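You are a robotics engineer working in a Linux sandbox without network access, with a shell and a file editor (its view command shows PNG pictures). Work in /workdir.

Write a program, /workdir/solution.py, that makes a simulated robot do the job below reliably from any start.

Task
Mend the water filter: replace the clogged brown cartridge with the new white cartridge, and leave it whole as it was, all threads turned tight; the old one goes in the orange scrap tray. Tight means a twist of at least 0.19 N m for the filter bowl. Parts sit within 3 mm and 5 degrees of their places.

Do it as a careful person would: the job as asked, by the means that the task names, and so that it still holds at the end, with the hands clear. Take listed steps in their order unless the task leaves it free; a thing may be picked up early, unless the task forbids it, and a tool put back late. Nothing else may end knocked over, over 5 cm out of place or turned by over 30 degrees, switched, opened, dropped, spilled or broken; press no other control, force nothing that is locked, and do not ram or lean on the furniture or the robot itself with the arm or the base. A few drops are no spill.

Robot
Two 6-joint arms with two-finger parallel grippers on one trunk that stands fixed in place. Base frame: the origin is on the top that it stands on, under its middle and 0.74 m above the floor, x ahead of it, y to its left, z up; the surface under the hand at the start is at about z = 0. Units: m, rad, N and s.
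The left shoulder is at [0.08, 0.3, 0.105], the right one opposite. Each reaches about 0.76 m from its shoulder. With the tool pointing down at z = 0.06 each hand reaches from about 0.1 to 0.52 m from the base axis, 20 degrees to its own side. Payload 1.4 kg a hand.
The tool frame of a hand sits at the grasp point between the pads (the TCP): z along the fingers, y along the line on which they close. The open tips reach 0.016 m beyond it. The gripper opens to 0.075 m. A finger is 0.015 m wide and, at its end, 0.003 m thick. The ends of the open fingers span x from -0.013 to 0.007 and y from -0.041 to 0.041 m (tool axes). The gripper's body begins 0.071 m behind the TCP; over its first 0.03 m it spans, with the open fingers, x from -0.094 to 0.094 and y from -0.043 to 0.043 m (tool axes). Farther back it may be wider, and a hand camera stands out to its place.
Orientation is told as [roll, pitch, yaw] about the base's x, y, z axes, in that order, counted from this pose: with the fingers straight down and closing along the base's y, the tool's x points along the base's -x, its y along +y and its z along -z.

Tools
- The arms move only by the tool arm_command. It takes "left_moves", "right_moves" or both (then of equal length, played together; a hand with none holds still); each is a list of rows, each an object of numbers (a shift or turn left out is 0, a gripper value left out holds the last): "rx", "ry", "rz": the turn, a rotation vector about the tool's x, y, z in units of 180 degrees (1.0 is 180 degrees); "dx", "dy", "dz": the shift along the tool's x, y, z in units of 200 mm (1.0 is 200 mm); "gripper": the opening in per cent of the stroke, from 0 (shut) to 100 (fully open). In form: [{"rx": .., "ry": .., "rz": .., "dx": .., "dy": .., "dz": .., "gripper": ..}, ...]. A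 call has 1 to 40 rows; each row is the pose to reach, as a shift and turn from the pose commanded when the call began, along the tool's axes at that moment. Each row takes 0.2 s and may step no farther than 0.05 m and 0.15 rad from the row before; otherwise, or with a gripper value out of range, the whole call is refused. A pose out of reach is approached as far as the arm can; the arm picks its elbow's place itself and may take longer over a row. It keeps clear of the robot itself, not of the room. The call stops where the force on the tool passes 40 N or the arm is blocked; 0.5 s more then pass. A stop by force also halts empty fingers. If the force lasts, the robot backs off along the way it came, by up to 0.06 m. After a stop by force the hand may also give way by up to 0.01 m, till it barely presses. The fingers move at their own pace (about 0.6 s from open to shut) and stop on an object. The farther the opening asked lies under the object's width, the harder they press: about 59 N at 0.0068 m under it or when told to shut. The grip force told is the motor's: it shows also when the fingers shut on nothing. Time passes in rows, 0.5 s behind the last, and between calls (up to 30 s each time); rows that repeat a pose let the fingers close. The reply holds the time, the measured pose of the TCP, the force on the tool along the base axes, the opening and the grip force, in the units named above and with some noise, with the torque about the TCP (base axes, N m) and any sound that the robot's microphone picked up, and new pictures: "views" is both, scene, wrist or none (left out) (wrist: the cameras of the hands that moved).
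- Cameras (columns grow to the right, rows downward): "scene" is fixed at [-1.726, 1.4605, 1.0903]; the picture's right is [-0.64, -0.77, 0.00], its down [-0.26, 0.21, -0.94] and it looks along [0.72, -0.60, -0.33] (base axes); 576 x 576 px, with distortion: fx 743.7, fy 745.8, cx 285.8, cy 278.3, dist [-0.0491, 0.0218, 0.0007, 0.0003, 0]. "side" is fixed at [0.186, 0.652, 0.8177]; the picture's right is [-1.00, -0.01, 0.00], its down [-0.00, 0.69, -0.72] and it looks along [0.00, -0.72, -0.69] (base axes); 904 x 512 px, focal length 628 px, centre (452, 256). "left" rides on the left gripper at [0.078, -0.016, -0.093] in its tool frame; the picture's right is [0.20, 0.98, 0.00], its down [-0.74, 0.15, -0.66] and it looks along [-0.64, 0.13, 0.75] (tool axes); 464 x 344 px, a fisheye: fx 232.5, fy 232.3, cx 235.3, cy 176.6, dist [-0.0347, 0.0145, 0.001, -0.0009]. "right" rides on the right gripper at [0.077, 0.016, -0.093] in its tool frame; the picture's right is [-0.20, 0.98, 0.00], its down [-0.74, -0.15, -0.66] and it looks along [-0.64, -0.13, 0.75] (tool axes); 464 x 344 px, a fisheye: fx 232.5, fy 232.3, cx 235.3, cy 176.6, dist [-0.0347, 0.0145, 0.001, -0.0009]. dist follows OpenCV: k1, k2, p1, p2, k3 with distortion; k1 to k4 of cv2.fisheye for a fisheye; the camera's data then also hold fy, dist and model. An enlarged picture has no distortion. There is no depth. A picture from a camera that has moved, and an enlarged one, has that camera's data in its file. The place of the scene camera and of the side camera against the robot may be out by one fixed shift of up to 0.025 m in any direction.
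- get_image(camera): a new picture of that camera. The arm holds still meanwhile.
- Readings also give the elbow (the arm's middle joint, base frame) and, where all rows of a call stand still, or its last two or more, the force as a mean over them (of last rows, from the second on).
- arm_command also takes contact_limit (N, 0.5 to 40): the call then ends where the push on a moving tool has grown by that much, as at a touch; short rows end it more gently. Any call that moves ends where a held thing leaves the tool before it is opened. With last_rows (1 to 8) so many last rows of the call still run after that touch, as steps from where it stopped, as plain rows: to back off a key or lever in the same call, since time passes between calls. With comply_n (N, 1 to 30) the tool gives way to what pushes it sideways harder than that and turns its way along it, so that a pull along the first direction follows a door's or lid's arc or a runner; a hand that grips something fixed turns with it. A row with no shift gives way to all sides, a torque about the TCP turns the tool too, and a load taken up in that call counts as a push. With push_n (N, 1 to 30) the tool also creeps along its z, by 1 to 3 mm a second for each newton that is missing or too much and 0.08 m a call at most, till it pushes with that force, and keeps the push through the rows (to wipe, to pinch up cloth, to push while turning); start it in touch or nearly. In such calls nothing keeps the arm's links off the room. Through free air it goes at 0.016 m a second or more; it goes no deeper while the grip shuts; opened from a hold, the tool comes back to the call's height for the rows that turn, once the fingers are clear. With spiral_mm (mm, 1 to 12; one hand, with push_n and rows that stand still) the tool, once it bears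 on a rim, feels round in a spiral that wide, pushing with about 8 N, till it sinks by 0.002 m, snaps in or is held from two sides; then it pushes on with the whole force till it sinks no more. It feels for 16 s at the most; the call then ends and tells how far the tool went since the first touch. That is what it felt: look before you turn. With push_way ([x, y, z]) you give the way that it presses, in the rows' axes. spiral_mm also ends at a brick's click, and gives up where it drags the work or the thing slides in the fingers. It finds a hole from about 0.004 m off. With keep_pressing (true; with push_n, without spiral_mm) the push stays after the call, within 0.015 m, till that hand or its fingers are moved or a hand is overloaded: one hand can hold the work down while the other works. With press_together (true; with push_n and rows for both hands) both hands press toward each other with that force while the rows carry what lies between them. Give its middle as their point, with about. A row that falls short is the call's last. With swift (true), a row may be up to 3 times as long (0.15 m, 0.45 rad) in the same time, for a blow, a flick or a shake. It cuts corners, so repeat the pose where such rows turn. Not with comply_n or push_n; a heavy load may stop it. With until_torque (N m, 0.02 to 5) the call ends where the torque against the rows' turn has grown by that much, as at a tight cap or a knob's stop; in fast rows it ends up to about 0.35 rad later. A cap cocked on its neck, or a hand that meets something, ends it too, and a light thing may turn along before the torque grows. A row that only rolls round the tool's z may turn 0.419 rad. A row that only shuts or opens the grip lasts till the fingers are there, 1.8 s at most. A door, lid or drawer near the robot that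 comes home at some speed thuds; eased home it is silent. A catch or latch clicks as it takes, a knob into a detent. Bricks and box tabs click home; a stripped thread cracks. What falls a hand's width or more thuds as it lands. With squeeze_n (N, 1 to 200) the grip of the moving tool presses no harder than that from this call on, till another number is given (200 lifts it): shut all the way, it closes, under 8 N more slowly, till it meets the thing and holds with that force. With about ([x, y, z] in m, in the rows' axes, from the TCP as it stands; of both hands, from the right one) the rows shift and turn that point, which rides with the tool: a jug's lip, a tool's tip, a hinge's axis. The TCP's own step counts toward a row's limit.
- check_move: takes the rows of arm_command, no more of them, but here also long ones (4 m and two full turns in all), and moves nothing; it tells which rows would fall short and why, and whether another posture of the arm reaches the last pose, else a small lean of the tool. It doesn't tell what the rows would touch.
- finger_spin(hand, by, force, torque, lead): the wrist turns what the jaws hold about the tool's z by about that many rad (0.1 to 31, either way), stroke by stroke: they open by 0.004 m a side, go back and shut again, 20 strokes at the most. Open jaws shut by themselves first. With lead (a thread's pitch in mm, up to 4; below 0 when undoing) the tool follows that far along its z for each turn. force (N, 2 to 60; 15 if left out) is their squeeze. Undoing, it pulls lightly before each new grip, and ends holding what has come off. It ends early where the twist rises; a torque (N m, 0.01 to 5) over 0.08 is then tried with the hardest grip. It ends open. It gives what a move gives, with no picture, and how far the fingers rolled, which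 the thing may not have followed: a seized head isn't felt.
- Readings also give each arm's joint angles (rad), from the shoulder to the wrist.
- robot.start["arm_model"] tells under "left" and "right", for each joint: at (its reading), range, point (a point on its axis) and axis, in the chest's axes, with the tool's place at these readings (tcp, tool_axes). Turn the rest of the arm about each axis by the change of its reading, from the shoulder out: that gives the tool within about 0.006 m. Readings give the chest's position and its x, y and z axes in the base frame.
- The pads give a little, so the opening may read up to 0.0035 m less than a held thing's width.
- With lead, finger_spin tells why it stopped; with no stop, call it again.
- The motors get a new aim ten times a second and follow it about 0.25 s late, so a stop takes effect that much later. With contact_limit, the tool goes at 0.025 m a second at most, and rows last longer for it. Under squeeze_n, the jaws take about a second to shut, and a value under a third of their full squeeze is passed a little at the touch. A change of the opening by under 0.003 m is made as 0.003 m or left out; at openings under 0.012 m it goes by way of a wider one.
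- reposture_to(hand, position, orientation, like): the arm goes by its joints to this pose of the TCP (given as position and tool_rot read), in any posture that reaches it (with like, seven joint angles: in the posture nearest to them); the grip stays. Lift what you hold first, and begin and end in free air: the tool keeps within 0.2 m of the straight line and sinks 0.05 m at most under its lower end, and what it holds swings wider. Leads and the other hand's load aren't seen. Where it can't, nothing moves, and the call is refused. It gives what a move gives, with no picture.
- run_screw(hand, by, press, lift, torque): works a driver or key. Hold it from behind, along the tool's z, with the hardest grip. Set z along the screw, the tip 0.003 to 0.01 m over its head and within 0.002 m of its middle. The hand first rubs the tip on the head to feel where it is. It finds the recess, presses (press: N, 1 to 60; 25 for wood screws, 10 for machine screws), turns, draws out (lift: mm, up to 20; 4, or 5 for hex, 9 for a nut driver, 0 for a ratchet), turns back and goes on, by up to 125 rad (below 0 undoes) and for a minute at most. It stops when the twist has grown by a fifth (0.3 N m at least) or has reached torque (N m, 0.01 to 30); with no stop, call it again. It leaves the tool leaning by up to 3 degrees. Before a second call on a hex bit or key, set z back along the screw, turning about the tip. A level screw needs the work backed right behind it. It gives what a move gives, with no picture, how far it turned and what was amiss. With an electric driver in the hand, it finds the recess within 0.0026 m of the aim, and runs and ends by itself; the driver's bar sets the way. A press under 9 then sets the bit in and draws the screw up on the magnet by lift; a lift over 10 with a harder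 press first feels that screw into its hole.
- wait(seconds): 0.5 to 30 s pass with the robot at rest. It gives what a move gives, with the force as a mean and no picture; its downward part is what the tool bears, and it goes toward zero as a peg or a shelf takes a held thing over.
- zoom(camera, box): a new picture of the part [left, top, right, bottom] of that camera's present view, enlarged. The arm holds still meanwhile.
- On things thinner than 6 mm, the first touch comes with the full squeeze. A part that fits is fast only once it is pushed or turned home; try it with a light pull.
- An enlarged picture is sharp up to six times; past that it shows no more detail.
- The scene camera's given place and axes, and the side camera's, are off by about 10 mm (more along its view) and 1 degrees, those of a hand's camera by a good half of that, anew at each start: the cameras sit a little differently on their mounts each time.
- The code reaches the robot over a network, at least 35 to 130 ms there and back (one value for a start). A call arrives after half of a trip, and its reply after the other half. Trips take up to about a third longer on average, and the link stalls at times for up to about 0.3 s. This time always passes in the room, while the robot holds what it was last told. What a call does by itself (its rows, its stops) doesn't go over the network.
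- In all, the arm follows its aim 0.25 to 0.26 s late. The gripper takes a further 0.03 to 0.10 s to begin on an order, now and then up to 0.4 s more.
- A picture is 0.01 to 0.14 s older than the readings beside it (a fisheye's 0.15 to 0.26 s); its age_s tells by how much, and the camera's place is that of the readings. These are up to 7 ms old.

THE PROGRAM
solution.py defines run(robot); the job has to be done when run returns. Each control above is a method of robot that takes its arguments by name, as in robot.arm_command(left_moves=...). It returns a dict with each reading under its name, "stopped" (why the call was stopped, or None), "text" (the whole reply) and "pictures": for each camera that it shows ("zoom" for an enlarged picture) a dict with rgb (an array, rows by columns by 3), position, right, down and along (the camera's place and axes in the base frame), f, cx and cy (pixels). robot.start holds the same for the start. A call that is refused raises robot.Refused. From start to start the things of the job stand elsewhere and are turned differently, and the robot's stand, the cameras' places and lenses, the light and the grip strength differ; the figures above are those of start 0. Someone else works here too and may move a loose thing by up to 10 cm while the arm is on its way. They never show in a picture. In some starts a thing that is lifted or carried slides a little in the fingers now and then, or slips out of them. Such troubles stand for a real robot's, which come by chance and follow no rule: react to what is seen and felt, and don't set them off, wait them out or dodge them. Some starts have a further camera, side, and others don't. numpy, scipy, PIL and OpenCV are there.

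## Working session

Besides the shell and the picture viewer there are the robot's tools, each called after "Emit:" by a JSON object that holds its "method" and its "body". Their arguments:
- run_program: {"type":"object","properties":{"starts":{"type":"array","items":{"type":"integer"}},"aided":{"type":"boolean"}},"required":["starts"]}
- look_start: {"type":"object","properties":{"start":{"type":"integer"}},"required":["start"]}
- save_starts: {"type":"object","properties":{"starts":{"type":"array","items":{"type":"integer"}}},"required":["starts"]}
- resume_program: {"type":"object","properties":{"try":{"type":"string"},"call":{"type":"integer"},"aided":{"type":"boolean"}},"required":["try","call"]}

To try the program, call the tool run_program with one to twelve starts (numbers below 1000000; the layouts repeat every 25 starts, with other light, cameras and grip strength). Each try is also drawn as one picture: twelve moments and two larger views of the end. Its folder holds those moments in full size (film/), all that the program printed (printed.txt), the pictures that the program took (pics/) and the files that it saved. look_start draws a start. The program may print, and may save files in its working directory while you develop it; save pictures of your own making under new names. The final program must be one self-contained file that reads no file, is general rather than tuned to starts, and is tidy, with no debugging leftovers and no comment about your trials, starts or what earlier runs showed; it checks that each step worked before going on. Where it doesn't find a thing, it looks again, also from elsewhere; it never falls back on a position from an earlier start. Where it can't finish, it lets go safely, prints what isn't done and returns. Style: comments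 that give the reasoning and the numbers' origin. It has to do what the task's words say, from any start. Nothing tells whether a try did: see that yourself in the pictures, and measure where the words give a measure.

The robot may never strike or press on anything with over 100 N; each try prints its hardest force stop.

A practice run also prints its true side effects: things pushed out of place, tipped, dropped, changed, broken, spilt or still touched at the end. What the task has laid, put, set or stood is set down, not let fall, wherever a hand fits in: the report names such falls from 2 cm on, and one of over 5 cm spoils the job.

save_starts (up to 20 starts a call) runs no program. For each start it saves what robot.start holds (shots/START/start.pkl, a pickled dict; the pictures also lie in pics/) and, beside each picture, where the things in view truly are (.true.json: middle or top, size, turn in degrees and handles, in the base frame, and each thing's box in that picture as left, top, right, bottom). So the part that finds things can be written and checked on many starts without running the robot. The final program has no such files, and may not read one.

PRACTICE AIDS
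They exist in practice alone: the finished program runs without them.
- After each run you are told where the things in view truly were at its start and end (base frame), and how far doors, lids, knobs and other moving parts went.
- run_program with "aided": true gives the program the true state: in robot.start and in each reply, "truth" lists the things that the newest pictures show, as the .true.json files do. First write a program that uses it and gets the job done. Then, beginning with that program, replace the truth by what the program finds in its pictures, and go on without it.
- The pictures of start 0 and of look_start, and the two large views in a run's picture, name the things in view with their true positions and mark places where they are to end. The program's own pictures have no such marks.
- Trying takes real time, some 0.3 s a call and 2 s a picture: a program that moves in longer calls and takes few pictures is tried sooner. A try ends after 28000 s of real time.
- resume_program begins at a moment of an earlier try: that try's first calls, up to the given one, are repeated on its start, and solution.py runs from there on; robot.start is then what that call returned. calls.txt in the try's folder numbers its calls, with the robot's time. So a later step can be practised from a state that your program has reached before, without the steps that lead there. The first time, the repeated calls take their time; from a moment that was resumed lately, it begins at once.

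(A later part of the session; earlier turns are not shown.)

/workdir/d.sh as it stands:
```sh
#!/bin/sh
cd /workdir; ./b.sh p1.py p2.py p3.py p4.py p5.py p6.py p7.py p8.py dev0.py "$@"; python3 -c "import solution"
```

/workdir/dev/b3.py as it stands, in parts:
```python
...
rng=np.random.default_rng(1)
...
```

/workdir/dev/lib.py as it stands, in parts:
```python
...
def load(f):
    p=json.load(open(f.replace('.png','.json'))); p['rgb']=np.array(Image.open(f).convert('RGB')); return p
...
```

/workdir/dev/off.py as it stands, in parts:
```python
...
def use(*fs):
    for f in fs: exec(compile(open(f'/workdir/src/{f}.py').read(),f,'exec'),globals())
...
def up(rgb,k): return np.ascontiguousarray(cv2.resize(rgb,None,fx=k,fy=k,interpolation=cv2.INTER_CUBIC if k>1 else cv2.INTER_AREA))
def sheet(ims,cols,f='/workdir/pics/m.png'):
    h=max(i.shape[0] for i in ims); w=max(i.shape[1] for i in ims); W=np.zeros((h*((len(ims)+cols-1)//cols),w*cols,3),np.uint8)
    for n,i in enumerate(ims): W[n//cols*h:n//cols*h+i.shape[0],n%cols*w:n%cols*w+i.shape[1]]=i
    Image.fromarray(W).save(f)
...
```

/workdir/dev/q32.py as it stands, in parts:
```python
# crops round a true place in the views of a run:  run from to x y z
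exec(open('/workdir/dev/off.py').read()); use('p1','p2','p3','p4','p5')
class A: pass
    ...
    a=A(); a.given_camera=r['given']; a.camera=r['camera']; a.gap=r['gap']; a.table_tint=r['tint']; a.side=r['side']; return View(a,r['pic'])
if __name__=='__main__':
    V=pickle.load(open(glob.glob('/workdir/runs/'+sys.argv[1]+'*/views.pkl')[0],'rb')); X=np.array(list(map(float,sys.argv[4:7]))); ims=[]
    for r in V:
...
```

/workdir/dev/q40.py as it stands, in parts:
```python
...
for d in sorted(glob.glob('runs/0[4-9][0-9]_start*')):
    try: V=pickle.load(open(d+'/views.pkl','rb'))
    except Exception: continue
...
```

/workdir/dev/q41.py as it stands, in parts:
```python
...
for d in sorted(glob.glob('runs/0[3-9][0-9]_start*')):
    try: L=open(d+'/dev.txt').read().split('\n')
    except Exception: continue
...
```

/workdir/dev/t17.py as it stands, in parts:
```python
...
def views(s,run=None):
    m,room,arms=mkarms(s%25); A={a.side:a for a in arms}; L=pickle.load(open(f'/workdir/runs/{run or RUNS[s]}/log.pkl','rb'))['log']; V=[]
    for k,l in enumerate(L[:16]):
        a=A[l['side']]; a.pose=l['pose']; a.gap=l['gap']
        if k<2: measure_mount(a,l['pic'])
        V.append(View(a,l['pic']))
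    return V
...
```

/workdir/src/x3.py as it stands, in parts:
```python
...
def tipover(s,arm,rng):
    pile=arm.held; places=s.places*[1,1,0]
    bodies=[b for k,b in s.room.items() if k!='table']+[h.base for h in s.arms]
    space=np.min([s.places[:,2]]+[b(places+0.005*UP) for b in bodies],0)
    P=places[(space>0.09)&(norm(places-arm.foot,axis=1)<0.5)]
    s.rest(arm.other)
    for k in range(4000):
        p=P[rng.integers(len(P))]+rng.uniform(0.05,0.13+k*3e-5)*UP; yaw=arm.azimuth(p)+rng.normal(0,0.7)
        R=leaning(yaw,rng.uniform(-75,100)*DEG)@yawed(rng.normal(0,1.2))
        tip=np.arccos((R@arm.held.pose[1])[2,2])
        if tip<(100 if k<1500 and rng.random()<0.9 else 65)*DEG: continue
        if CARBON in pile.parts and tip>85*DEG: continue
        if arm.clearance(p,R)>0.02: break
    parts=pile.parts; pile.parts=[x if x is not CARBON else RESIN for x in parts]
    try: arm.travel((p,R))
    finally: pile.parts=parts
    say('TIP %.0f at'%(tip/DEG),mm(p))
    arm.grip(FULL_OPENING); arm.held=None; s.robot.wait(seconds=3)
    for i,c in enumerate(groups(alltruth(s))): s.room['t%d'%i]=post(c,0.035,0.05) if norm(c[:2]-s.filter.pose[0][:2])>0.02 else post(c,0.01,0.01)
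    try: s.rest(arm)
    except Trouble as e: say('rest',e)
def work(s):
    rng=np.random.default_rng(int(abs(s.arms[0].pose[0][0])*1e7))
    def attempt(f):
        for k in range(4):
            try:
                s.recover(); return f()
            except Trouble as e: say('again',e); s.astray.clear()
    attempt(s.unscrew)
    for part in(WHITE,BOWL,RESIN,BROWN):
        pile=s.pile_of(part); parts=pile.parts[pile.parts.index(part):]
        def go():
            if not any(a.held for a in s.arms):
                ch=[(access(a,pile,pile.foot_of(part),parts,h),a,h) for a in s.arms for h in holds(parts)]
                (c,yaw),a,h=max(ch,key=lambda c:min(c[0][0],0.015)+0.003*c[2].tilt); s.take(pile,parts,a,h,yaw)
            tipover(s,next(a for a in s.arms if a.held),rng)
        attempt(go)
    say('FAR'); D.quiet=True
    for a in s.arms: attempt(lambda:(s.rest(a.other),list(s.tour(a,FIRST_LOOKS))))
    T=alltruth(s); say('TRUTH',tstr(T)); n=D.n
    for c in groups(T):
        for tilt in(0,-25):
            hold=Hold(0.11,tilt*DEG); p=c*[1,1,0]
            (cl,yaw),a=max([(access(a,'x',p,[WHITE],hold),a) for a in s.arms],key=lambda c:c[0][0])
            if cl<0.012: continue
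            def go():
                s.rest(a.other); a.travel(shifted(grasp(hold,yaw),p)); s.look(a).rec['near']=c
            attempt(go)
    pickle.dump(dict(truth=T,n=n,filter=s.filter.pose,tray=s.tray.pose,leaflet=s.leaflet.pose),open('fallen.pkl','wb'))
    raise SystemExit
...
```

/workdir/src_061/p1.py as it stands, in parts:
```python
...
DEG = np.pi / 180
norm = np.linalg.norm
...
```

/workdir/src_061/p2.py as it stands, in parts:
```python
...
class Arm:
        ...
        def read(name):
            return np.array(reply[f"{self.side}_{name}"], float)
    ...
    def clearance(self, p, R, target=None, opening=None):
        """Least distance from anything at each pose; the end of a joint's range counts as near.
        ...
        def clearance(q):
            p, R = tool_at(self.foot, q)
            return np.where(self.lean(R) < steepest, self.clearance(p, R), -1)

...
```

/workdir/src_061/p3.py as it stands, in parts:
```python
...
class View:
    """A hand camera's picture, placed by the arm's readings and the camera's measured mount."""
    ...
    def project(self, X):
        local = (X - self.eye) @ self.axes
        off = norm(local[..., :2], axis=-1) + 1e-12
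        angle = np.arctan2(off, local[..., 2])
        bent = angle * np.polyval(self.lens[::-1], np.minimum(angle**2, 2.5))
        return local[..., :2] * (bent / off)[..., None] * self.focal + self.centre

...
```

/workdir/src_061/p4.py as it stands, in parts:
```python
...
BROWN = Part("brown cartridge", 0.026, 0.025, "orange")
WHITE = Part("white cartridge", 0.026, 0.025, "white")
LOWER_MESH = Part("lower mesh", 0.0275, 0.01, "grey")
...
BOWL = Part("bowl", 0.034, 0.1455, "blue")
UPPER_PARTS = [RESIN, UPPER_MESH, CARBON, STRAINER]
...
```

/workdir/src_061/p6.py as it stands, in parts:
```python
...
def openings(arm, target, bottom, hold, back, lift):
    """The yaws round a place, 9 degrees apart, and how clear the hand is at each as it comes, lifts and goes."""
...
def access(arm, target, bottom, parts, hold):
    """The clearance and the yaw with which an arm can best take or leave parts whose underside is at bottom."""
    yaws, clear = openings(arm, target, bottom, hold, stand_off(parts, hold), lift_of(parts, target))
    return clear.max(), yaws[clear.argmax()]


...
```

Emit:
{"method": "run_program", "body": {"starts": [353,354,356,357,358,360,362,364,366,369,374,376], "aided": true}}

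```text
start 353: the program ran to its end; ended at 601 s after 463 calls; force stops 0; side effects: none; picture: runs/063_start353/film.png
truly, at the start (base frame, m): white cartridge middle [0.021, 0.09, 0.016], turned 175.0 degrees; mesh screen middle [0.165, 0.23, 0.076], turned -90.0 degrees; resin cartridge middle [0.165, 0.229, 0.093], turned -91.0 degrees; mesh screen middle [0.166, 0.229, 0.111], turned -91.0 degrees; carbon cartridge middle [0.166, 0.228, 0.128], turned -94.0 degrees; top strainer middle [0.166, 0.229, 0.146], turned -93.0 degrees; filter bowl middle [0.165, 0.23, 0.107], turned -88.0 degrees; clogged brown cartridge middle [0.165, 0.23, 0.058], turned -90.0 degrees; filter leaflet middle [0.417, 0.342, 0.133], turned -70.0 degrees; orange scrap tray middle [0.219, -0.097, 0.014], turned -112.0 degrees
truly, at the end (base frame, m): white cartridge middle [0.428, -0.01, 0.016], turned -155.0 degrees; mesh screen middle [0.28, -0.334, 0.034], turned -149.0 degrees; resin cartridge middle [0.414, -0.178, 0.026], turned -9.0 degrees; mesh screen middle [0.411, -0.195, 0.027], turned -9.0 degrees; carbon cartridge middle [0.403, -0.258, 0.026], turned 28.0 degrees; top strainer middle [0.412, -0.274, 0.027], turned 28.0 degrees; filter bowl middle [0.412, -0.348, 0.034], turned -46.0 degrees; clogged brown cartridge middle [0.28, -0.333, 0.016], turned -149.0 degrees; filter leaflet middle [0.417, 0.342, 0.133], turned -70.0 degrees

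start 354: the program ran to its end; ended at 632 s after 448 calls; force stops 0; side effects: wf sediment on the floor; wf screen0 on the floor; wf clogged on the floor; picture: runs/063_start354/film.png
truly, at the start (base frame, m): white cartridge middle [0.139, -0.047, 0.016], turned 175.0 degrees; mesh screen middle [0.165, 0.13, 0.076], turned -90.0 degrees; resin cartridge middle [0.165, 0.13, 0.093], turned -90.0 degrees; mesh screen middle [0.165, 0.13, 0.111], turned -90.0 degrees; carbon cartridge middle [0.165, 0.13, 0.128], turned -90.0 degrees; top strainer middle [0.165, 0.13, 0.146], turned -90.0 degrees; filter bowl middle [0.165, 0.13, 0.107], turned -90.0 degrees; clogged brown cartridge middle [0.165, 0.13, 0.058], turned -90.0 degrees; orange scrap tray top [0.274, -0.156, 0.004], turned -119.0 degrees; filter leaflet middle [0.49, 0.22, 0.133], turned -89.0 degrees; orange scrap tray middle [0.274, -0.156, 0.014], turned -119.0 degrees
truly, at the end (base frame, m): white cartridge middle [-0.397, -1.413, -0.714], turned -104.0 degrees; mesh screen middle [-0.525, 0.914, -0.712], turned 124.0 degrees; resin cartridge middle [0.339, 0.581, 0.026], turned 49.0 degrees; mesh screen middle [0.326, 0.594, 0.027], turned 49.0 degrees; carbon cartridge middle [0.222, 0.557, 0.026], turned -158.0 degrees; top strainer middle [0.213, 0.573, 0.027], turned -158.0 degrees; filter bowl middle [0.297, 0.133, 0.073], turned -79.0 degrees; clogged brown cartridge middle [-0.514, 0.9, -0.713], turned 126.0 degrees; orange scrap tray top [0.274, -0.156, 0.004], turned -119.0 degrees; filter leaflet middle [0.49, 0.22, 0.133], turned -89.0 degrees; orange scrap tray middle [0.274, -0.156, 0.014], turned -119.0 degrees

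start 356: the program ran to its end; ended at 545 s after 373 calls; force stops 0; side effects: none; picture: runs/063_start356/film.png
truly, at the start (base frame, m): white cartridge middle [0.07, -0.084, 0.016], turned 20.0 degrees; mesh screen middle [0.165, 0.03, 0.076], turned -90.0 degrees; resin cartridge middle [0.165, 0.03, 0.093], turned -90.0 degrees; mesh screen middle [0.165, 0.03, 0.111], turned -90.0 degrees; carbon cartridge middle [0.165, 0.03, 0.128], turned -90.0 degrees; top strainer middle [0.165, 0.03, 0.146], turned -90.0 degrees; filter bowl middle [0.165, 0.03, 0.107], turned -90.0 degrees; clogged brown cartridge middle [0.165, 0.03, 0.058], turned -90.0 degrees; orange scrap tray middle [0.249, -0.182, 0.014], turned 90.0 degrees; filter leaflet middle [0.503, -0.001, 0.133], turned -94.0 degrees
truly, at the end (base frame, m): white cartridge middle [0.555, -0.546, 0.016], turned 96.0 degrees; mesh screen middle [0.306, 0.504, 0.027], turned 82.0 degrees; resin cartridge middle [0.424, 0.7, 0.026], turned -147.0 degrees; mesh screen middle [0.433, 0.684, 0.027], turned -147.0 degrees; carbon cartridge middle [0.431, 0.651, 0.026], turned 17.0 degrees; top strainer middle [0.437, 0.634, 0.027], turned 18.0 degrees; filter bowl middle [0.602, 0.66, 0.033], turned 15.0 degrees; clogged brown cartridge middle [0.323, 0.501, 0.026], turned 82.0 degrees; orange scrap tray middle [0.249, -0.182, 0.014], turned 90.0 degrees

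start 357: the program ran to its end; ended at 567 s after 409 calls; force stops 0; side effects: wf bowl on the floor; picture: runs/063_start357/film.png
truly, at the start (base frame, m): white cartridge middle [0.03, -0.14, 0.016], turned -74.0 degrees; mesh screen middle [0.165, -0.07, 0.076], turned -90.0 degrees; resin cartridge middle [0.165, -0.07, 0.093], turned -90.0 degrees; mesh screen middle [0.165, -0.07, 0.111], turned -90.0 degrees; carbon cartridge middle [0.165, -0.07, 0.128], turned -90.0 degrees; top strainer middle [0.165, -0.07, 0.146], turned -90.0 degrees; filter bowl middle [0.165, -0.07, 0.107], turned -90.0 degrees; clogged brown cartridge middle [0.165, -0.07, 0.058], turned -90.0 degrees; orange scrap tray top [0.222, -0.35, 0.004], turned -62.0 degrees; orange scrap tray middle [0.222, -0.35, 0.014], turned -62.0 degrees; filter leaflet middle [0.432, -0.135, 0.133], turned -89.0 degrees
truly, at the end (base frame, m): white cartridge middle [0.315, -0.71, 0.016], turned 108.0 degrees; mesh screen middle [0.199, 0.158, 0.027], turned 143.0 degrees; resin cartridge middle [0.189, 0.391, 0.027], turned -93.0 degrees; mesh screen middle [0.205, 0.383, 0.028], turned -94.0 degrees; carbon cartridge middle [0.241, 0.339, 0.026], turned -118.0 degrees; filter bowl middle [-0.356, 0.705, -0.706], turned -2.0 degrees; clogged brown cartridge middle [0.193, 0.142, 0.026], turned 142.0 degrees; orange scrap tray top [0.222, -0.35, 0.004], turned -62.0 degrees; orange scrap tray middle [0.222, -0.35, 0.014], turned -62.0 degrees; filter leaflet middle [0.432, -0.135, 0.133], turned -89.0 degrees

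start 358: the program ran to its end; ended at 529 s after 352 calls; force stops 0; side effects: wf resin on the floor; wf screen1 on the floor; picture: runs/063_start358/film.png
truly, at the start (base frame, m): white cartridge middle [0.151, -0.113, 0.016], turned -131.0 degrees; mesh screen middle [0.165, 0.13, 0.076], turned -90.0 degrees; resin cartridge middle [0.165, 0.13, 0.093], turned -90.0 degrees; mesh screen middle [0.165, 0.13, 0.111], turned -90.0 degrees; carbon cartridge middle [0.165, 0.13, 0.128], turned -90.0 degrees; top strainer middle [0.165, 0.13, 0.146], turned -90.0 degrees; filter bowl middle [0.165, 0.13, 0.107], turned -90.0 degrees; clogged brown cartridge middle [0.165, 0.13, 0.058], turned -90.0 degrees; orange scrap tray top [0.282, -0.196, 0.004], turned -75.0 degrees; filter leaflet middle [0.463, 0.232, 0.133], turned -85.0 degrees; orange scrap tray middle [0.282, -0.196, 0.014], turned -75.0 degrees
truly, at the end (base frame, m): white cartridge middle [0.188, 0.548, 0.016], turned 177.0 degrees; mesh screen middle [0.302, 0.772, 0.034], turned 97.0 degrees; resin cartridge middle [-0.095, 0.907, -0.713], turned -101.0 degrees; mesh screen middle [-0.089, 0.909, -0.73], turned -102.0 degrees; carbon cartridge middle [0.096, 0.817, 0.027], turned -56.0 degrees; top strainer middle [0.08, 0.808, 0.028], turned -56.0 degrees; filter bowl middle [0.548, -0.296, 0.034], turned 29.0 degrees; clogged brown cartridge middle [0.302, 0.772, 0.016], turned 97.0 degrees; orange scrap tray top [0.282, -0.196, 0.004], turned -75.0 degrees; filter leaflet middle [0.463, 0.232, 0.133], turned -85.0 degrees; orange scrap tray middle [0.282, -0.196, 0.014], turned -75.0 degrees

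start 360: the program ran to its end; ended at 369 s after 260 calls; force stops 0; side effects: none; picture: runs/063_start360/film.png
truly, at the start (base frame, m): white cartridge middle [0.133, -0.06, 0.016], turned 57.0 degrees; mesh screen middle [0.165, 0.13, 0.076], turned -90.0 degrees; resin cartridge middle [0.165, 0.13, 0.093], turned -90.0 degrees; mesh screen middle [0.165, 0.13, 0.111], turned -90.0 degrees; carbon cartridge middle [0.165, 0.13, 0.128], turned -90.0 degrees; top strainer middle [0.165, 0.13, 0.146], turned -90.0 degrees; filter bowl middle [0.165, 0.13, 0.107], turned -90.0 degrees; clogged brown cartridge middle [0.165, 0.13, 0.058], turned -90.0 degrees; orange scrap tray top [0.203, -0.193, 0.004], turned -99.0 degrees; orange scrap tray middle [0.203, -0.193, 0.014], turned -99.0 degrees; filter leaflet middle [0.419, 0.067, 0.133], turned -85.0 degrees
truly, at the end (base frame, m): white cartridge middle [0.33, 0.42, 0.016], turned -120.0 degrees; mesh screen middle [0.165, 0.13, 0.076], turned -90.0 degrees; resin cartridge middle [0.165, 0.13, 0.093], turned -90.0 degrees; mesh screen middle [0.165, 0.13, 0.111], turned -90.0 degrees; carbon cartridge middle [0.165, 0.13, 0.128], turned -90.0 degrees; top strainer middle [0.165, 0.13, 0.146], turned -90.0 degrees; filter bowl middle [0.165, 0.13, 0.113], turned -35.0 degrees; clogged brown cartridge middle [0.165, 0.13, 0.058], turned -90.0 degrees; orange scrap tray top [0.203, -0.193, 0.004], turned -99.0 degrees; filter leaflet middle [0.419, 0.067, 0.133], turned -85.0 degrees; orange scrap tray middle [0.203, -0.193, 0.014], turned -99.0 degrees
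e "solution.py", line 2000, in go
    ch=[(access(a,pile,pile.foot_of(part),parts,h),a,h) for a in s.arms for h in holds(parts)]
                       ~~~~~~~~~~~~^^^^^^
  File "solution.py", line 796, in foot_of
    return self.pose[0] + self.level(part) * UP
                          ~~~~~~~~~~^^^^^^
  File "solution.py", line 793, in level
    return sum(below.height for below in self.parts[:self.parts.index(part)])
                                                     ~~~~~~~~~~~~~~~~^^^^^^
ValueError: Part(name='white cartridge', radius=0.026, height=0.025, colour='white') is not in list

start 362: the program ran to its end; ended at 521 s after 337 calls; force stops 0; side effects: none; picture: runs/063_start362/film.png
truly, at the start (base frame, m): white cartridge middle [0.097, -0.019, 0.016], turned 41.0 degrees; mesh screen middle [0.165, 0.13, 0.076], turned -90.0 degrees; resin cartridge middle [0.165, 0.13, 0.093], turned -90.0 degrees; mesh screen middle [0.165, 0.13, 0.111], turned -90.0 degrees; carbon cartridge middle [0.165, 0.13, 0.128], turned -90.0 degrees; top strainer middle [0.165, 0.13, 0.146], turned -90.0 degrees; filter bowl middle [0.165, 0.13, 0.107], turned -90.0 degrees; clogged brown cartridge middle [0.165, 0.13, 0.058], turned -90.0 degrees; orange scrap tray top [0.289, -0.13, 0.004], turned -75.0 degrees; filter leaflet middle [0.511, 0.112, 0.133], turned -90.0 degrees; orange scrap tray middle [0.289, -0.13, 0.014], turned -75.0 degrees
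truly, at the end (base frame, m): white cartridge middle [0.411, 0.692, 0.016], turned 32.0 degrees; mesh screen middle [0.117, 0.612, 0.034], turned 0.0 degrees; resin cartridge middle [0.623, 0.344, 0.026], turned -176.0 degrees; mesh screen middle [0.622, 0.327, 0.027], turned -176.0 degrees; carbon cartridge middle [0.18, 0.296, 0.016], turned -4.0 degrees; top strainer middle [0.18, 0.296, 0.034], turned -3.0 degrees; filter bowl middle [0.556, -0.248, 0.034], turned -164.0 degrees; clogged brown cartridge middle [0.117, 0.612, 0.016], turned 0.0 degrees; orange scrap tray top [0.289, -0.13, 0.004], turned -75.0 degrees

start 364: the program ran to its end; ended at 555 s after 399 calls; force stops 0; side effects: none; picture: runs/063_start364/film.png
truly, at the start (base frame, m): white cartridge middle [0.233, -0.359, 0.016], turned 84.0 degrees; mesh screen middle [0.165, -0.17, 0.076], turned -90.0 degrees; resin cartridge middle [0.165, -0.17, 0.093], turned -90.0 degrees; mesh screen middle [0.165, -0.17, 0.111], turned -90.0 degrees; carbon cartridge middle [0.165, -0.17, 0.128], turned -90.0 degrees; top strainer middle [0.165, -0.17, 0.146], turned -90.0 degrees; filter bowl middle [0.165, -0.17, 0.107], turned -90.0 degrees; clogged brown cartridge middle [0.165, -0.17, 0.058], turned -90.0 degrees; orange scrap tray top [0.083, -0.521, 0.004], turned -91.0 degrees; filter leaflet middle [0.42, -0.194, 0.133], turned -78.0 degrees; orange scrap tray middle [0.083, -0.521, 0.014], turned -91.0 degrees
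truly, at the end (base frame, m): white cartridge middle [0.613, -0.817, 0.026], turned -76.0 degrees; mesh screen middle [0.332, 0.321, 0.027], turned 41.0 degrees; resin cartridge middle [0.238, 0.159, 0.027], turned 145.0 degrees; mesh screen middle [0.224, 0.149, 0.028], turned 145.0 degrees; carbon cartridge middle [0.184, 0.125, 0.026], turned 124.0 degrees; top strainer middle [0.168, 0.117, 0.027], turned 123.0 degrees; filter bowl middle [0.576, 0.405, 0.034], turned 179.0 degrees; clogged brown cartridge middle [0.343, 0.307, 0.026], turned 42.0 degrees; orange scrap tray top [0.083, -0.521, 0.004], turned -91.0 degrees; filter leaflet middle [0.42, -0.194, 0.133], turned -78.0 degrees; orange scrap tray middle [0.083, -0.521, 0.014], turned -91.0 degrees

start 366: the program ran to its end; ended at 500 s after 353 calls; force stops 0; side effects: none; picture: runs/063_start366/film.png
truly, at the start (base frame, m): white cartridge middle [0.06, -0.147, 0.016], turned -34.0 degrees; mesh screen middle [0.165, -0.07, 0.076], turned -90.0 degrees; resin cartridge middle [0.165, -0.07, 0.093], turned -90.0 degrees; mesh screen middle [0.165, -0.07, 0.111], turned -90.0 degrees; carbon cartridge middle [0.165, -0.07, 0.128], turned -90.0 degrees; top strainer middle [0.165, -0.07, 0.146], turned -90.0 degrees; filter bowl middle [0.165, -0.07, 0.107], turned -90.0 degrees; clogged brown cartridge middle [0.165, -0.07, 0.058], turned -90.0 degrees; orange scrap tray top [0.204, -0.241, 0.004], turned -71.0 degrees; orange scrap tray middle [0.204, -0.241, 0.014], turned -71.0 degrees; filter leaflet middle [0.452, -0.164, 0.133], turned -102.0 degrees
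truly, at the end (base frame, m): white cartridge middle [0.114, -0.159, 0.021], turned -57.0 degrees; mesh screen middle [0.165, -0.069, 0.076], turned -90.0 degrees; resin cartridge middle [0.165, -0.069, 0.093], turned -91.0 degrees; mesh screen middle [0.165, -0.069, 0.111], turned -91.0 degrees; carbon cartridge middle [0.164, -0.068, 0.128], turned -91.0 degrees; top strainer middle [0.164, -0.068, 0.146], turned -91.0 degrees; filter bowl middle [0.165, -0.07, 0.113], turned -2.0 degrees; clogged brown cartridge middle [0.165, -0.069, 0.058], turned -90.0 degrees; orange scrap tray top [0.204, -0.241, 0.004], turned -71.0 degrees; orange scrap tray middle [0.204, -0.241, 0.014], turned -71.0 degrees; filter leaflet middle [0.452, -0.164, 0.133], turned -102.0 degrees
e "solution.py", line 2000, in go
    ch=[(access(a,pile,pile.foot_of(part),parts,h),a,h) for a in s.arms for h in holds(parts)]
                       ~~~~~~~~~~~~^^^^^^
  File "solution.py", line 796, in foot_of
    return self.pose[0] + self.level(part) * UP
                          ~~~~~~~~~~^^^^^^
  File "solution.py", line 793, in level
    return sum(below.height for below in self.parts[:self.parts.index(part)])
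                                                     ~~~~~~~~~~~~~~~~^^^^^^
ValueError: Part(name='white cartridge', radius=0.026, height=0.025, colour='white') is not in list

start 369: the program ran to its end; ended at 714 s after 497 calls; force stops 0; side effects: wf sediment on the floor; picture: runs/063_start369/film.png
truly, at the start (base frame, m): white cartridge middle [0.024, 0.098, 0.016], turned 114.0 degrees; mesh screen middle [0.165, 0.23, 0.076], turned -90.0 degrees; resin cartridge middle [0.165, 0.229, 0.093], turned -91.0 degrees; mesh screen middle [0.166, 0.229, 0.111], turned -91.0 degrees; carbon cartridge middle [0.166, 0.228, 0.128], turned -94.0 degrees; top strainer middle [0.166, 0.229, 0.146], turned -93.0 degrees; filter bowl middle [0.165, 0.23, 0.107], turned -87.0 degrees; clogged brown cartridge middle [0.165, 0.23, 0.058], turned -90.0 degrees; orange scrap tray top [0.159, -0.108, 0.004], turned -93.0 degrees; filter leaflet middle [0.393, 0.096, 0.133], turned -103.0 degrees; orange scrap tray middle [0.159, -0.108, 0.014], turned -93.0 degrees
truly, at the end (base frame, m): white cartridge middle [0.192, 1.36, -0.714], turned -170.0 degrees; mesh screen middle [0.463, -0.21, 0.027], turned -22.0 degrees; resin cartridge middle [0.226, -0.251, 0.027], turned -74.0 degrees; mesh screen middle [0.224, -0.257, 0.01], turned -74.0 degrees; carbon cartridge middle [0.278, -0.335, 0.026], turned 49.0 degrees; top strainer middle [0.288, -0.35, 0.027], turned 50.0 degrees; filter bowl middle [0.548, -0.161, 0.034], turned 46.0 degrees; clogged brown cartridge middle [0.47, -0.194, 0.026], turned -21.0 degrees; orange scrap tray top [0.159, -0.108, 0.004], turned -93.0 degrees; filter leaflet middle [0.393, 0.096, 0.133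], turned -103.0 degrees

start 374: the program ran to its end; ended at 537 s after 372 calls; force stops 0; side effects: wf bowl on the floor; picture: runs/063_start374/film.png
truly, at the start (base frame, m): white cartridge middle [0.188, -0.045, 0.016], turned 95.0 degrees; mesh screen middle [0.165, 0.13, 0.076], turned -90.0 degrees; resin cartridge middle [0.165, 0.13, 0.093], turned -90.0 degrees; mesh screen middle [0.165, 0.13, 0.111], turned -90.0 degrees; carbon cartridge middle [0.165, 0.13, 0.128], turned -90.0 degrees; top strainer middle [0.165, 0.13, 0.146], turned -90.0 degrees; filter bowl middle [0.165, 0.13, 0.107], turned -90.0 degrees; clogged brown cartridge middle [0.165, 0.13, 0.058], turned -90.0 degrees; orange scrap tray top [0.208, -0.185, 0.004], turned -93.0 degrees; filter leaflet middle [0.482, 0.26, 0.133], turned -85.0 degrees; orange scrap tray middle [0.208, -0.185, 0.014], turned -93.0 degrees
truly, at the end (base frame, m): white cartridge middle [0.608, 0.804, 0.026], turned -162.0 degrees; mesh screen middle [0.16, 0.579, 0.034], turned 28.0 degrees; resin cartridge middle [0.339, 0.661, 0.027], turned 84.0 degrees; mesh screen middle [0.322, 0.665, 0.028], turned 85.0 degrees; carbon cartridge middle [0.271, 0.687, 0.026], turned 79.0 degrees; top strainer middle [0.254, 0.691, 0.027], turned 79.0 degrees; filter bowl middle [0.489, -0.835, -0.706], turned -35.0 degrees; clogged brown cartridge middle [0.16, 0.579, 0.016], turned 28.0 degrees; orange scrap tray top [0.208, -0.185, 0.004], turned -93.0 degrees; filter leaflet middle [0.482, 0.26, 0.133], turned -85.0 degrees; orange scrap tray middle [0.208, -0.185, 0.014], turned -93.0 degrees

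start 376: the program ran to its end; ended at 506 s after 330 calls; force stops 0; side effects: none; picture: runs/063_start376/film.png
truly, at the start (base frame, m): white cartridge middle [0.218, -0.14, 0.016], turned -98.0 degrees; mesh screen middle [0.4, -0.279, 0.076], turned 135.0 degrees; resin cartridge middle [0.4, -0.279, 0.093], turned 135.0 degrees; mesh screen middle [0.4, -0.279, 0.111], turned 135.0 degrees; carbon cartridge middle [0.4, -0.279, 0.128], turned 135.0 degrees; top strainer middle [0.4, -0.279, 0.146], turned 135.0 degrees; filter bowl middle [0.4, -0.279, 0.107], turned 135.0 degrees; clogged brown cartridge middle [0.4, -0.279, 0.058], turned 135.0 degrees; orange scrap tray top [0.38, -0.028, 0.004], turned -41.0 degrees; filter leaflet middle [0.243, -0.589, 0.133], turned 131.0 degrees; orange scrap tray middle [0.38, -0.028, 0.014], turned -41.0 degrees
truly, at the end (base frame, m): white cartridge middle [0.081, 0.044, 0.016], turned 61.0 degrees; mesh screen middle [0.198, 0.127, 0.027], turned -121.0 degrees; resin cartridge middle [0.579, -0.473, 0.026], turned 173.0 degrees; mesh screen middle [0.576, -0.49, 0.027], turned 173.0 degrees; carbon cartridge middle [0.476, -0.533, 0.026], turned -9.0 degrees; top strainer middle [0.473, -0.551, 0.027], turned -9.0 degrees; filter bowl middle [0.153, -0.184, 0.034], turned -117.0 degrees; clogged brown cartridge middle [0.212, 0.117, 0.026], turned -121.0 degrees; orange scrap tray top [0.424, -0.005, 0.004], turned -65.0 degrees; filter leaflet middle [0.243, -0.589, 0.133], turned 131.0 degrees
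```

```bash
cd /workdir; cat > dev/fl.py <<'E'
exec(open('/workdir/dev/off.py').read()); use('p1','p2','p3','p4','p5')
class A: pass
def mkview(r):
    a=A(); a.given_camera=r['given']; a.camera=r['camera']; a.gap=r['gap']; a.table_tint=r['tint']; a.side=r['side']; v=View(a,r['pic']); v.n=r['n']; return v
KIND={'white':[WHITE],'resin':UPPER_PARTS[:2],'carbo':UPPER_PARTS[2:],'clogg':[BROWN,LOWER_MESH],'filte':[BOWL]}
def cases(pat='063_*'):
    for d in sorted(glob.glob('/workdir/runs/'+pat)):
        try: F=pickle.load(open(d+'/fallen.pkl','rb'))
        except Exception: continue
        V=pickle.load(open(d+'/views.pkl','rb')); far=[r for r in V if r['n']<=F['n']-3][-12:]
        n0=int([l for l in open(d+'/dev.txt') if ' FAR' in l][0].split()[0]); far=[r for r in V if n0<r['n']<=F['n']]
        T=F['truth']; out=[]
        for t in T:
            k=t['name'][:5]; c=np.array(t['centre'])
            if k not in KIND or 'leaf' in t['name'] or not 0<c[2]<0.08: continue
            if any(o['kind']==k for o in out): continue
            parts=KIND[k]; axis=None
            if len(parts)>1:
                lid=min((np.array(u['centre']) for u in T if u['name'][:4] in('mesh','top ')),key=lambda u:abs(norm(u-c)-0.0175)); axis=(lid-c)/norm(lid-c)
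                if abs(norm(lid-c)-0.0175)>0.003: axis=None
            out.append(dict(kind=k,parts=parts,c=c,tilt=t['tilt'],axis=axis,near=[r for r in V if 'near' in r and norm(r['near']-c)<0.01]))
        yield d[-3:],F,far,out
def crop(v,X,h=60,k=2):
    u=np.rint(v.project(X)).astype(int).clip(0,[463,343])+h; return up(np.pad(v.rgb,((h,h),(h,h),(0,0)))[u[1]-h:u[1]+h,u[0]-h:u[0]+h],k)
if __name__=='__main__':
    ims=[]
    for s,F,far,out in cases():
        for o in out:
            print(s,o['kind'],o['c'],o['tilt'],len(o['near']),len(far))
            for r in o['near'][:1]:
                im=crop(mkview(r),o['c'],*((100,1.2) if o['kind']=='filte' else (60,2))); cv2.putText(im,'%s %s %d'%(s,o['kind'],o['tilt']),(2,14),0,.5,(255,0,0)); ims.append((o['kind'],im))
    ims.sort(key=lambda x:x[0]); sheet([i for _,i in ims],7)
E
python3 dev/fl.py
```

```text
353 white [ 0.428 -0.01   0.016] 0 0 12
353 resin [ 0.414 -0.178  0.026] 87 0 12
353 carbo [ 0.403 -0.258  0.026] 87 0 12
353 filte [ 0.412 -0.348  0.034] 90 0 12
353 clogg [ 0.28  -0.333  0.016] 0 0 12
354 resin [0.339 0.581 0.026] 87 0 12
354 carbo [0.222 0.557 0.026] 88 0 12
354 filte [0.297 0.133 0.073] 0 0 12
356 white [ 0.555 -0.546  0.016] 180 0 12
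356 resin [0.424 0.7   0.026] 87 0 12
356 carbo [0.431 0.651 0.026] 87 0 12
356 filte [0.602 0.66  0.033] 90 0 12
356 clogg [0.323 0.501 0.026] 88 0 12
357 white [ 0.315 -0.71   0.016] 180 0 12
357 resin [0.189 0.391 0.027] 85 0 12
357 carbo [0.241 0.339 0.026] 89 0 12
357 clogg [0.193 0.142 0.026] 86 0 12
358 white [0.188 0.548 0.016] 180 0 12
358 carbo [0.096 0.817 0.027] 85 0 12
358 filte [ 0.548 -0.296  0.034] 90 0 12
358 clogg [0.302 0.772 0.016] 0 0 12
362 white [0.411 0.692 0.016] 180 0 12
362 resin [0.623 0.344 0.026] 86 0 12
362 carbo [0.18  0.296 0.016] 0 0 12
362 filte [ 0.556 -0.248  0.034] 90 0 12
362 clogg [0.117 0.612 0.016] 0 0 12
364 white [ 0.613 -0.817  0.026] 90 0 12
364 resin [0.238 0.159 0.027] 86 0 12
364 carbo [0.184 0.125 0.026] 89 0 12
364 filte [0.576 0.405 0.034] 90 0 12
364 clogg [0.343 0.307 0.026] 88 0 12
369 resin [ 0.226 -0.251  0.027] 161 0 12
369 carbo [ 0.278 -0.335  0.026] 87 0 12
369 filte [ 0.548 -0.161  0.034] 90 0 12
369 clogg [ 0.47  -0.194  0.026] 88 0 12
374 white [0.608 0.804 0.026] 90 0 12
374 resin [0.339 0.661 0.027] 86 0 12
374 carbo [0.271 0.687 0.026] 88 0 12
374 clogg [0.16  0.579 0.016] 0 0 12
376 white [0.081 0.044 0.016] 180 0 12
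376 resin [ 0.579 -0.473  0.026] 88 0 12
376 carbo [ 0.476 -0.533  0.026] 88 0 12
376 filte [ 0.153 -0.184  0.034] 90 0 12
376 clogg [0.212 0.117 0.026] 86 0 12Traceback (most recent call last):
  File "/workdir/dev/fl.py", line 32, in <module>
    ims.sort(key=lambda x:x[0]); sheet([i for _,i in ims],7)
                                 ~~~~~^^^^^^^^^^^^^^^^^^^^^^
  File "<string>", line 15, in sheet
ValueError: max() iterable argument is empty
```

View /workdir/pics/m.png

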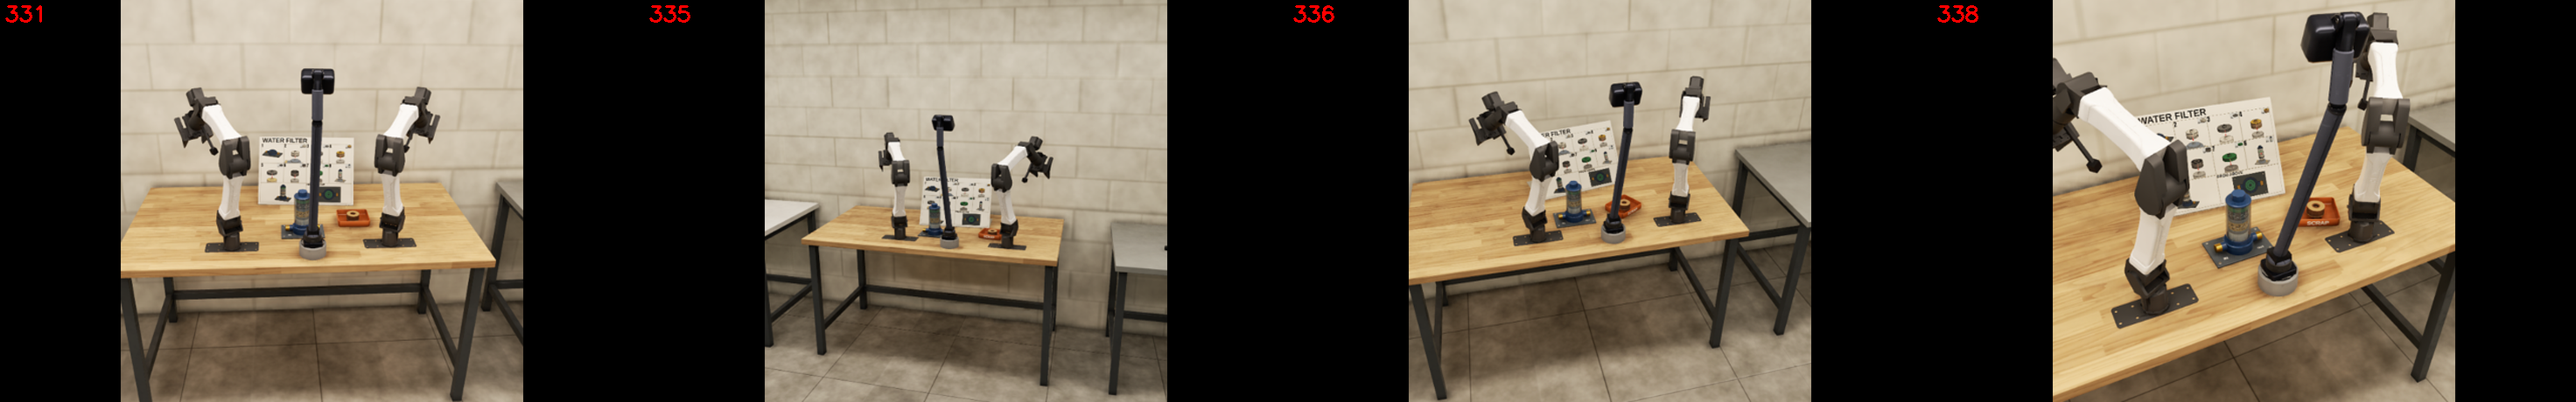

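```bash
cd /workdir; grep -A14 TRUTH runs/063_start353/dev.txt | cut -c1-250; python3 - <<'E'
import pickle
V=pickle.load(open('runs/063_start353/views.pkl','rb')); print([(r['n'],r.get('near')) for r in V[-12:]])
print(pickle.load(open('runs/063_start353/fallen.pkl','rb'))['n'])
E
```

```text
 463  600.3  TRUTH whit(428 -10 16 t0) brow(280 -333 16 t0) resi(414 -178 26 t87) carb(403 -258 26 t87) mesh(411 -195 27 t87) top (412 -274 27 t87) mesh(280 -334 34 t0) bowl(412 -348 34 t90 y-46)
 463  600.3  END real 691 cpu 34
[(423, None), (426, None), (429, None), (432, None), (435, None), (438, None), (443, None), (446, None), (449, None), (452, None), (455, None), (458, None)]
463
```

```bash
cd /workdir; python3 - <<'E'
s=open('src/x3.py').read()
s=s.replace("""            (cl,yaw),a=max([(access(a,'x',p,[WHITE],hold),a) for a in s.arms],key=lambda c:c[0][0])
""","""            cl,yaw,a=max([(c2.max(),y[c2.argmax()],a) for a in s.arms for y,c2 in [openings(a,'x',p,hold,0.02,0.02)]],key=lambda c:c[0])
""")
s=s.replace("""            if not any(a.held for a in s.arms):
""","""            if not any(a.held for a in s.arms):
                if part not in pile.parts: return
""")
s=s.replace("rng.uniform(0.05,0.13+k*3e-5)","rng.uniform(0.03,0.07+k*3e-5)").replace("(100 if k<1500 and rng.random()<0.9 else 65)","(80 if k<2500 else 65)").replace("tip>85*DEG","tip>95*DEG").replace("arm.clearance(p,R)>0.02","arm.clearance(p,R)>0.014")
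open('src/x3.py','w').write(s)
E
./d.sh x3.py
```

```text
(no output)
```

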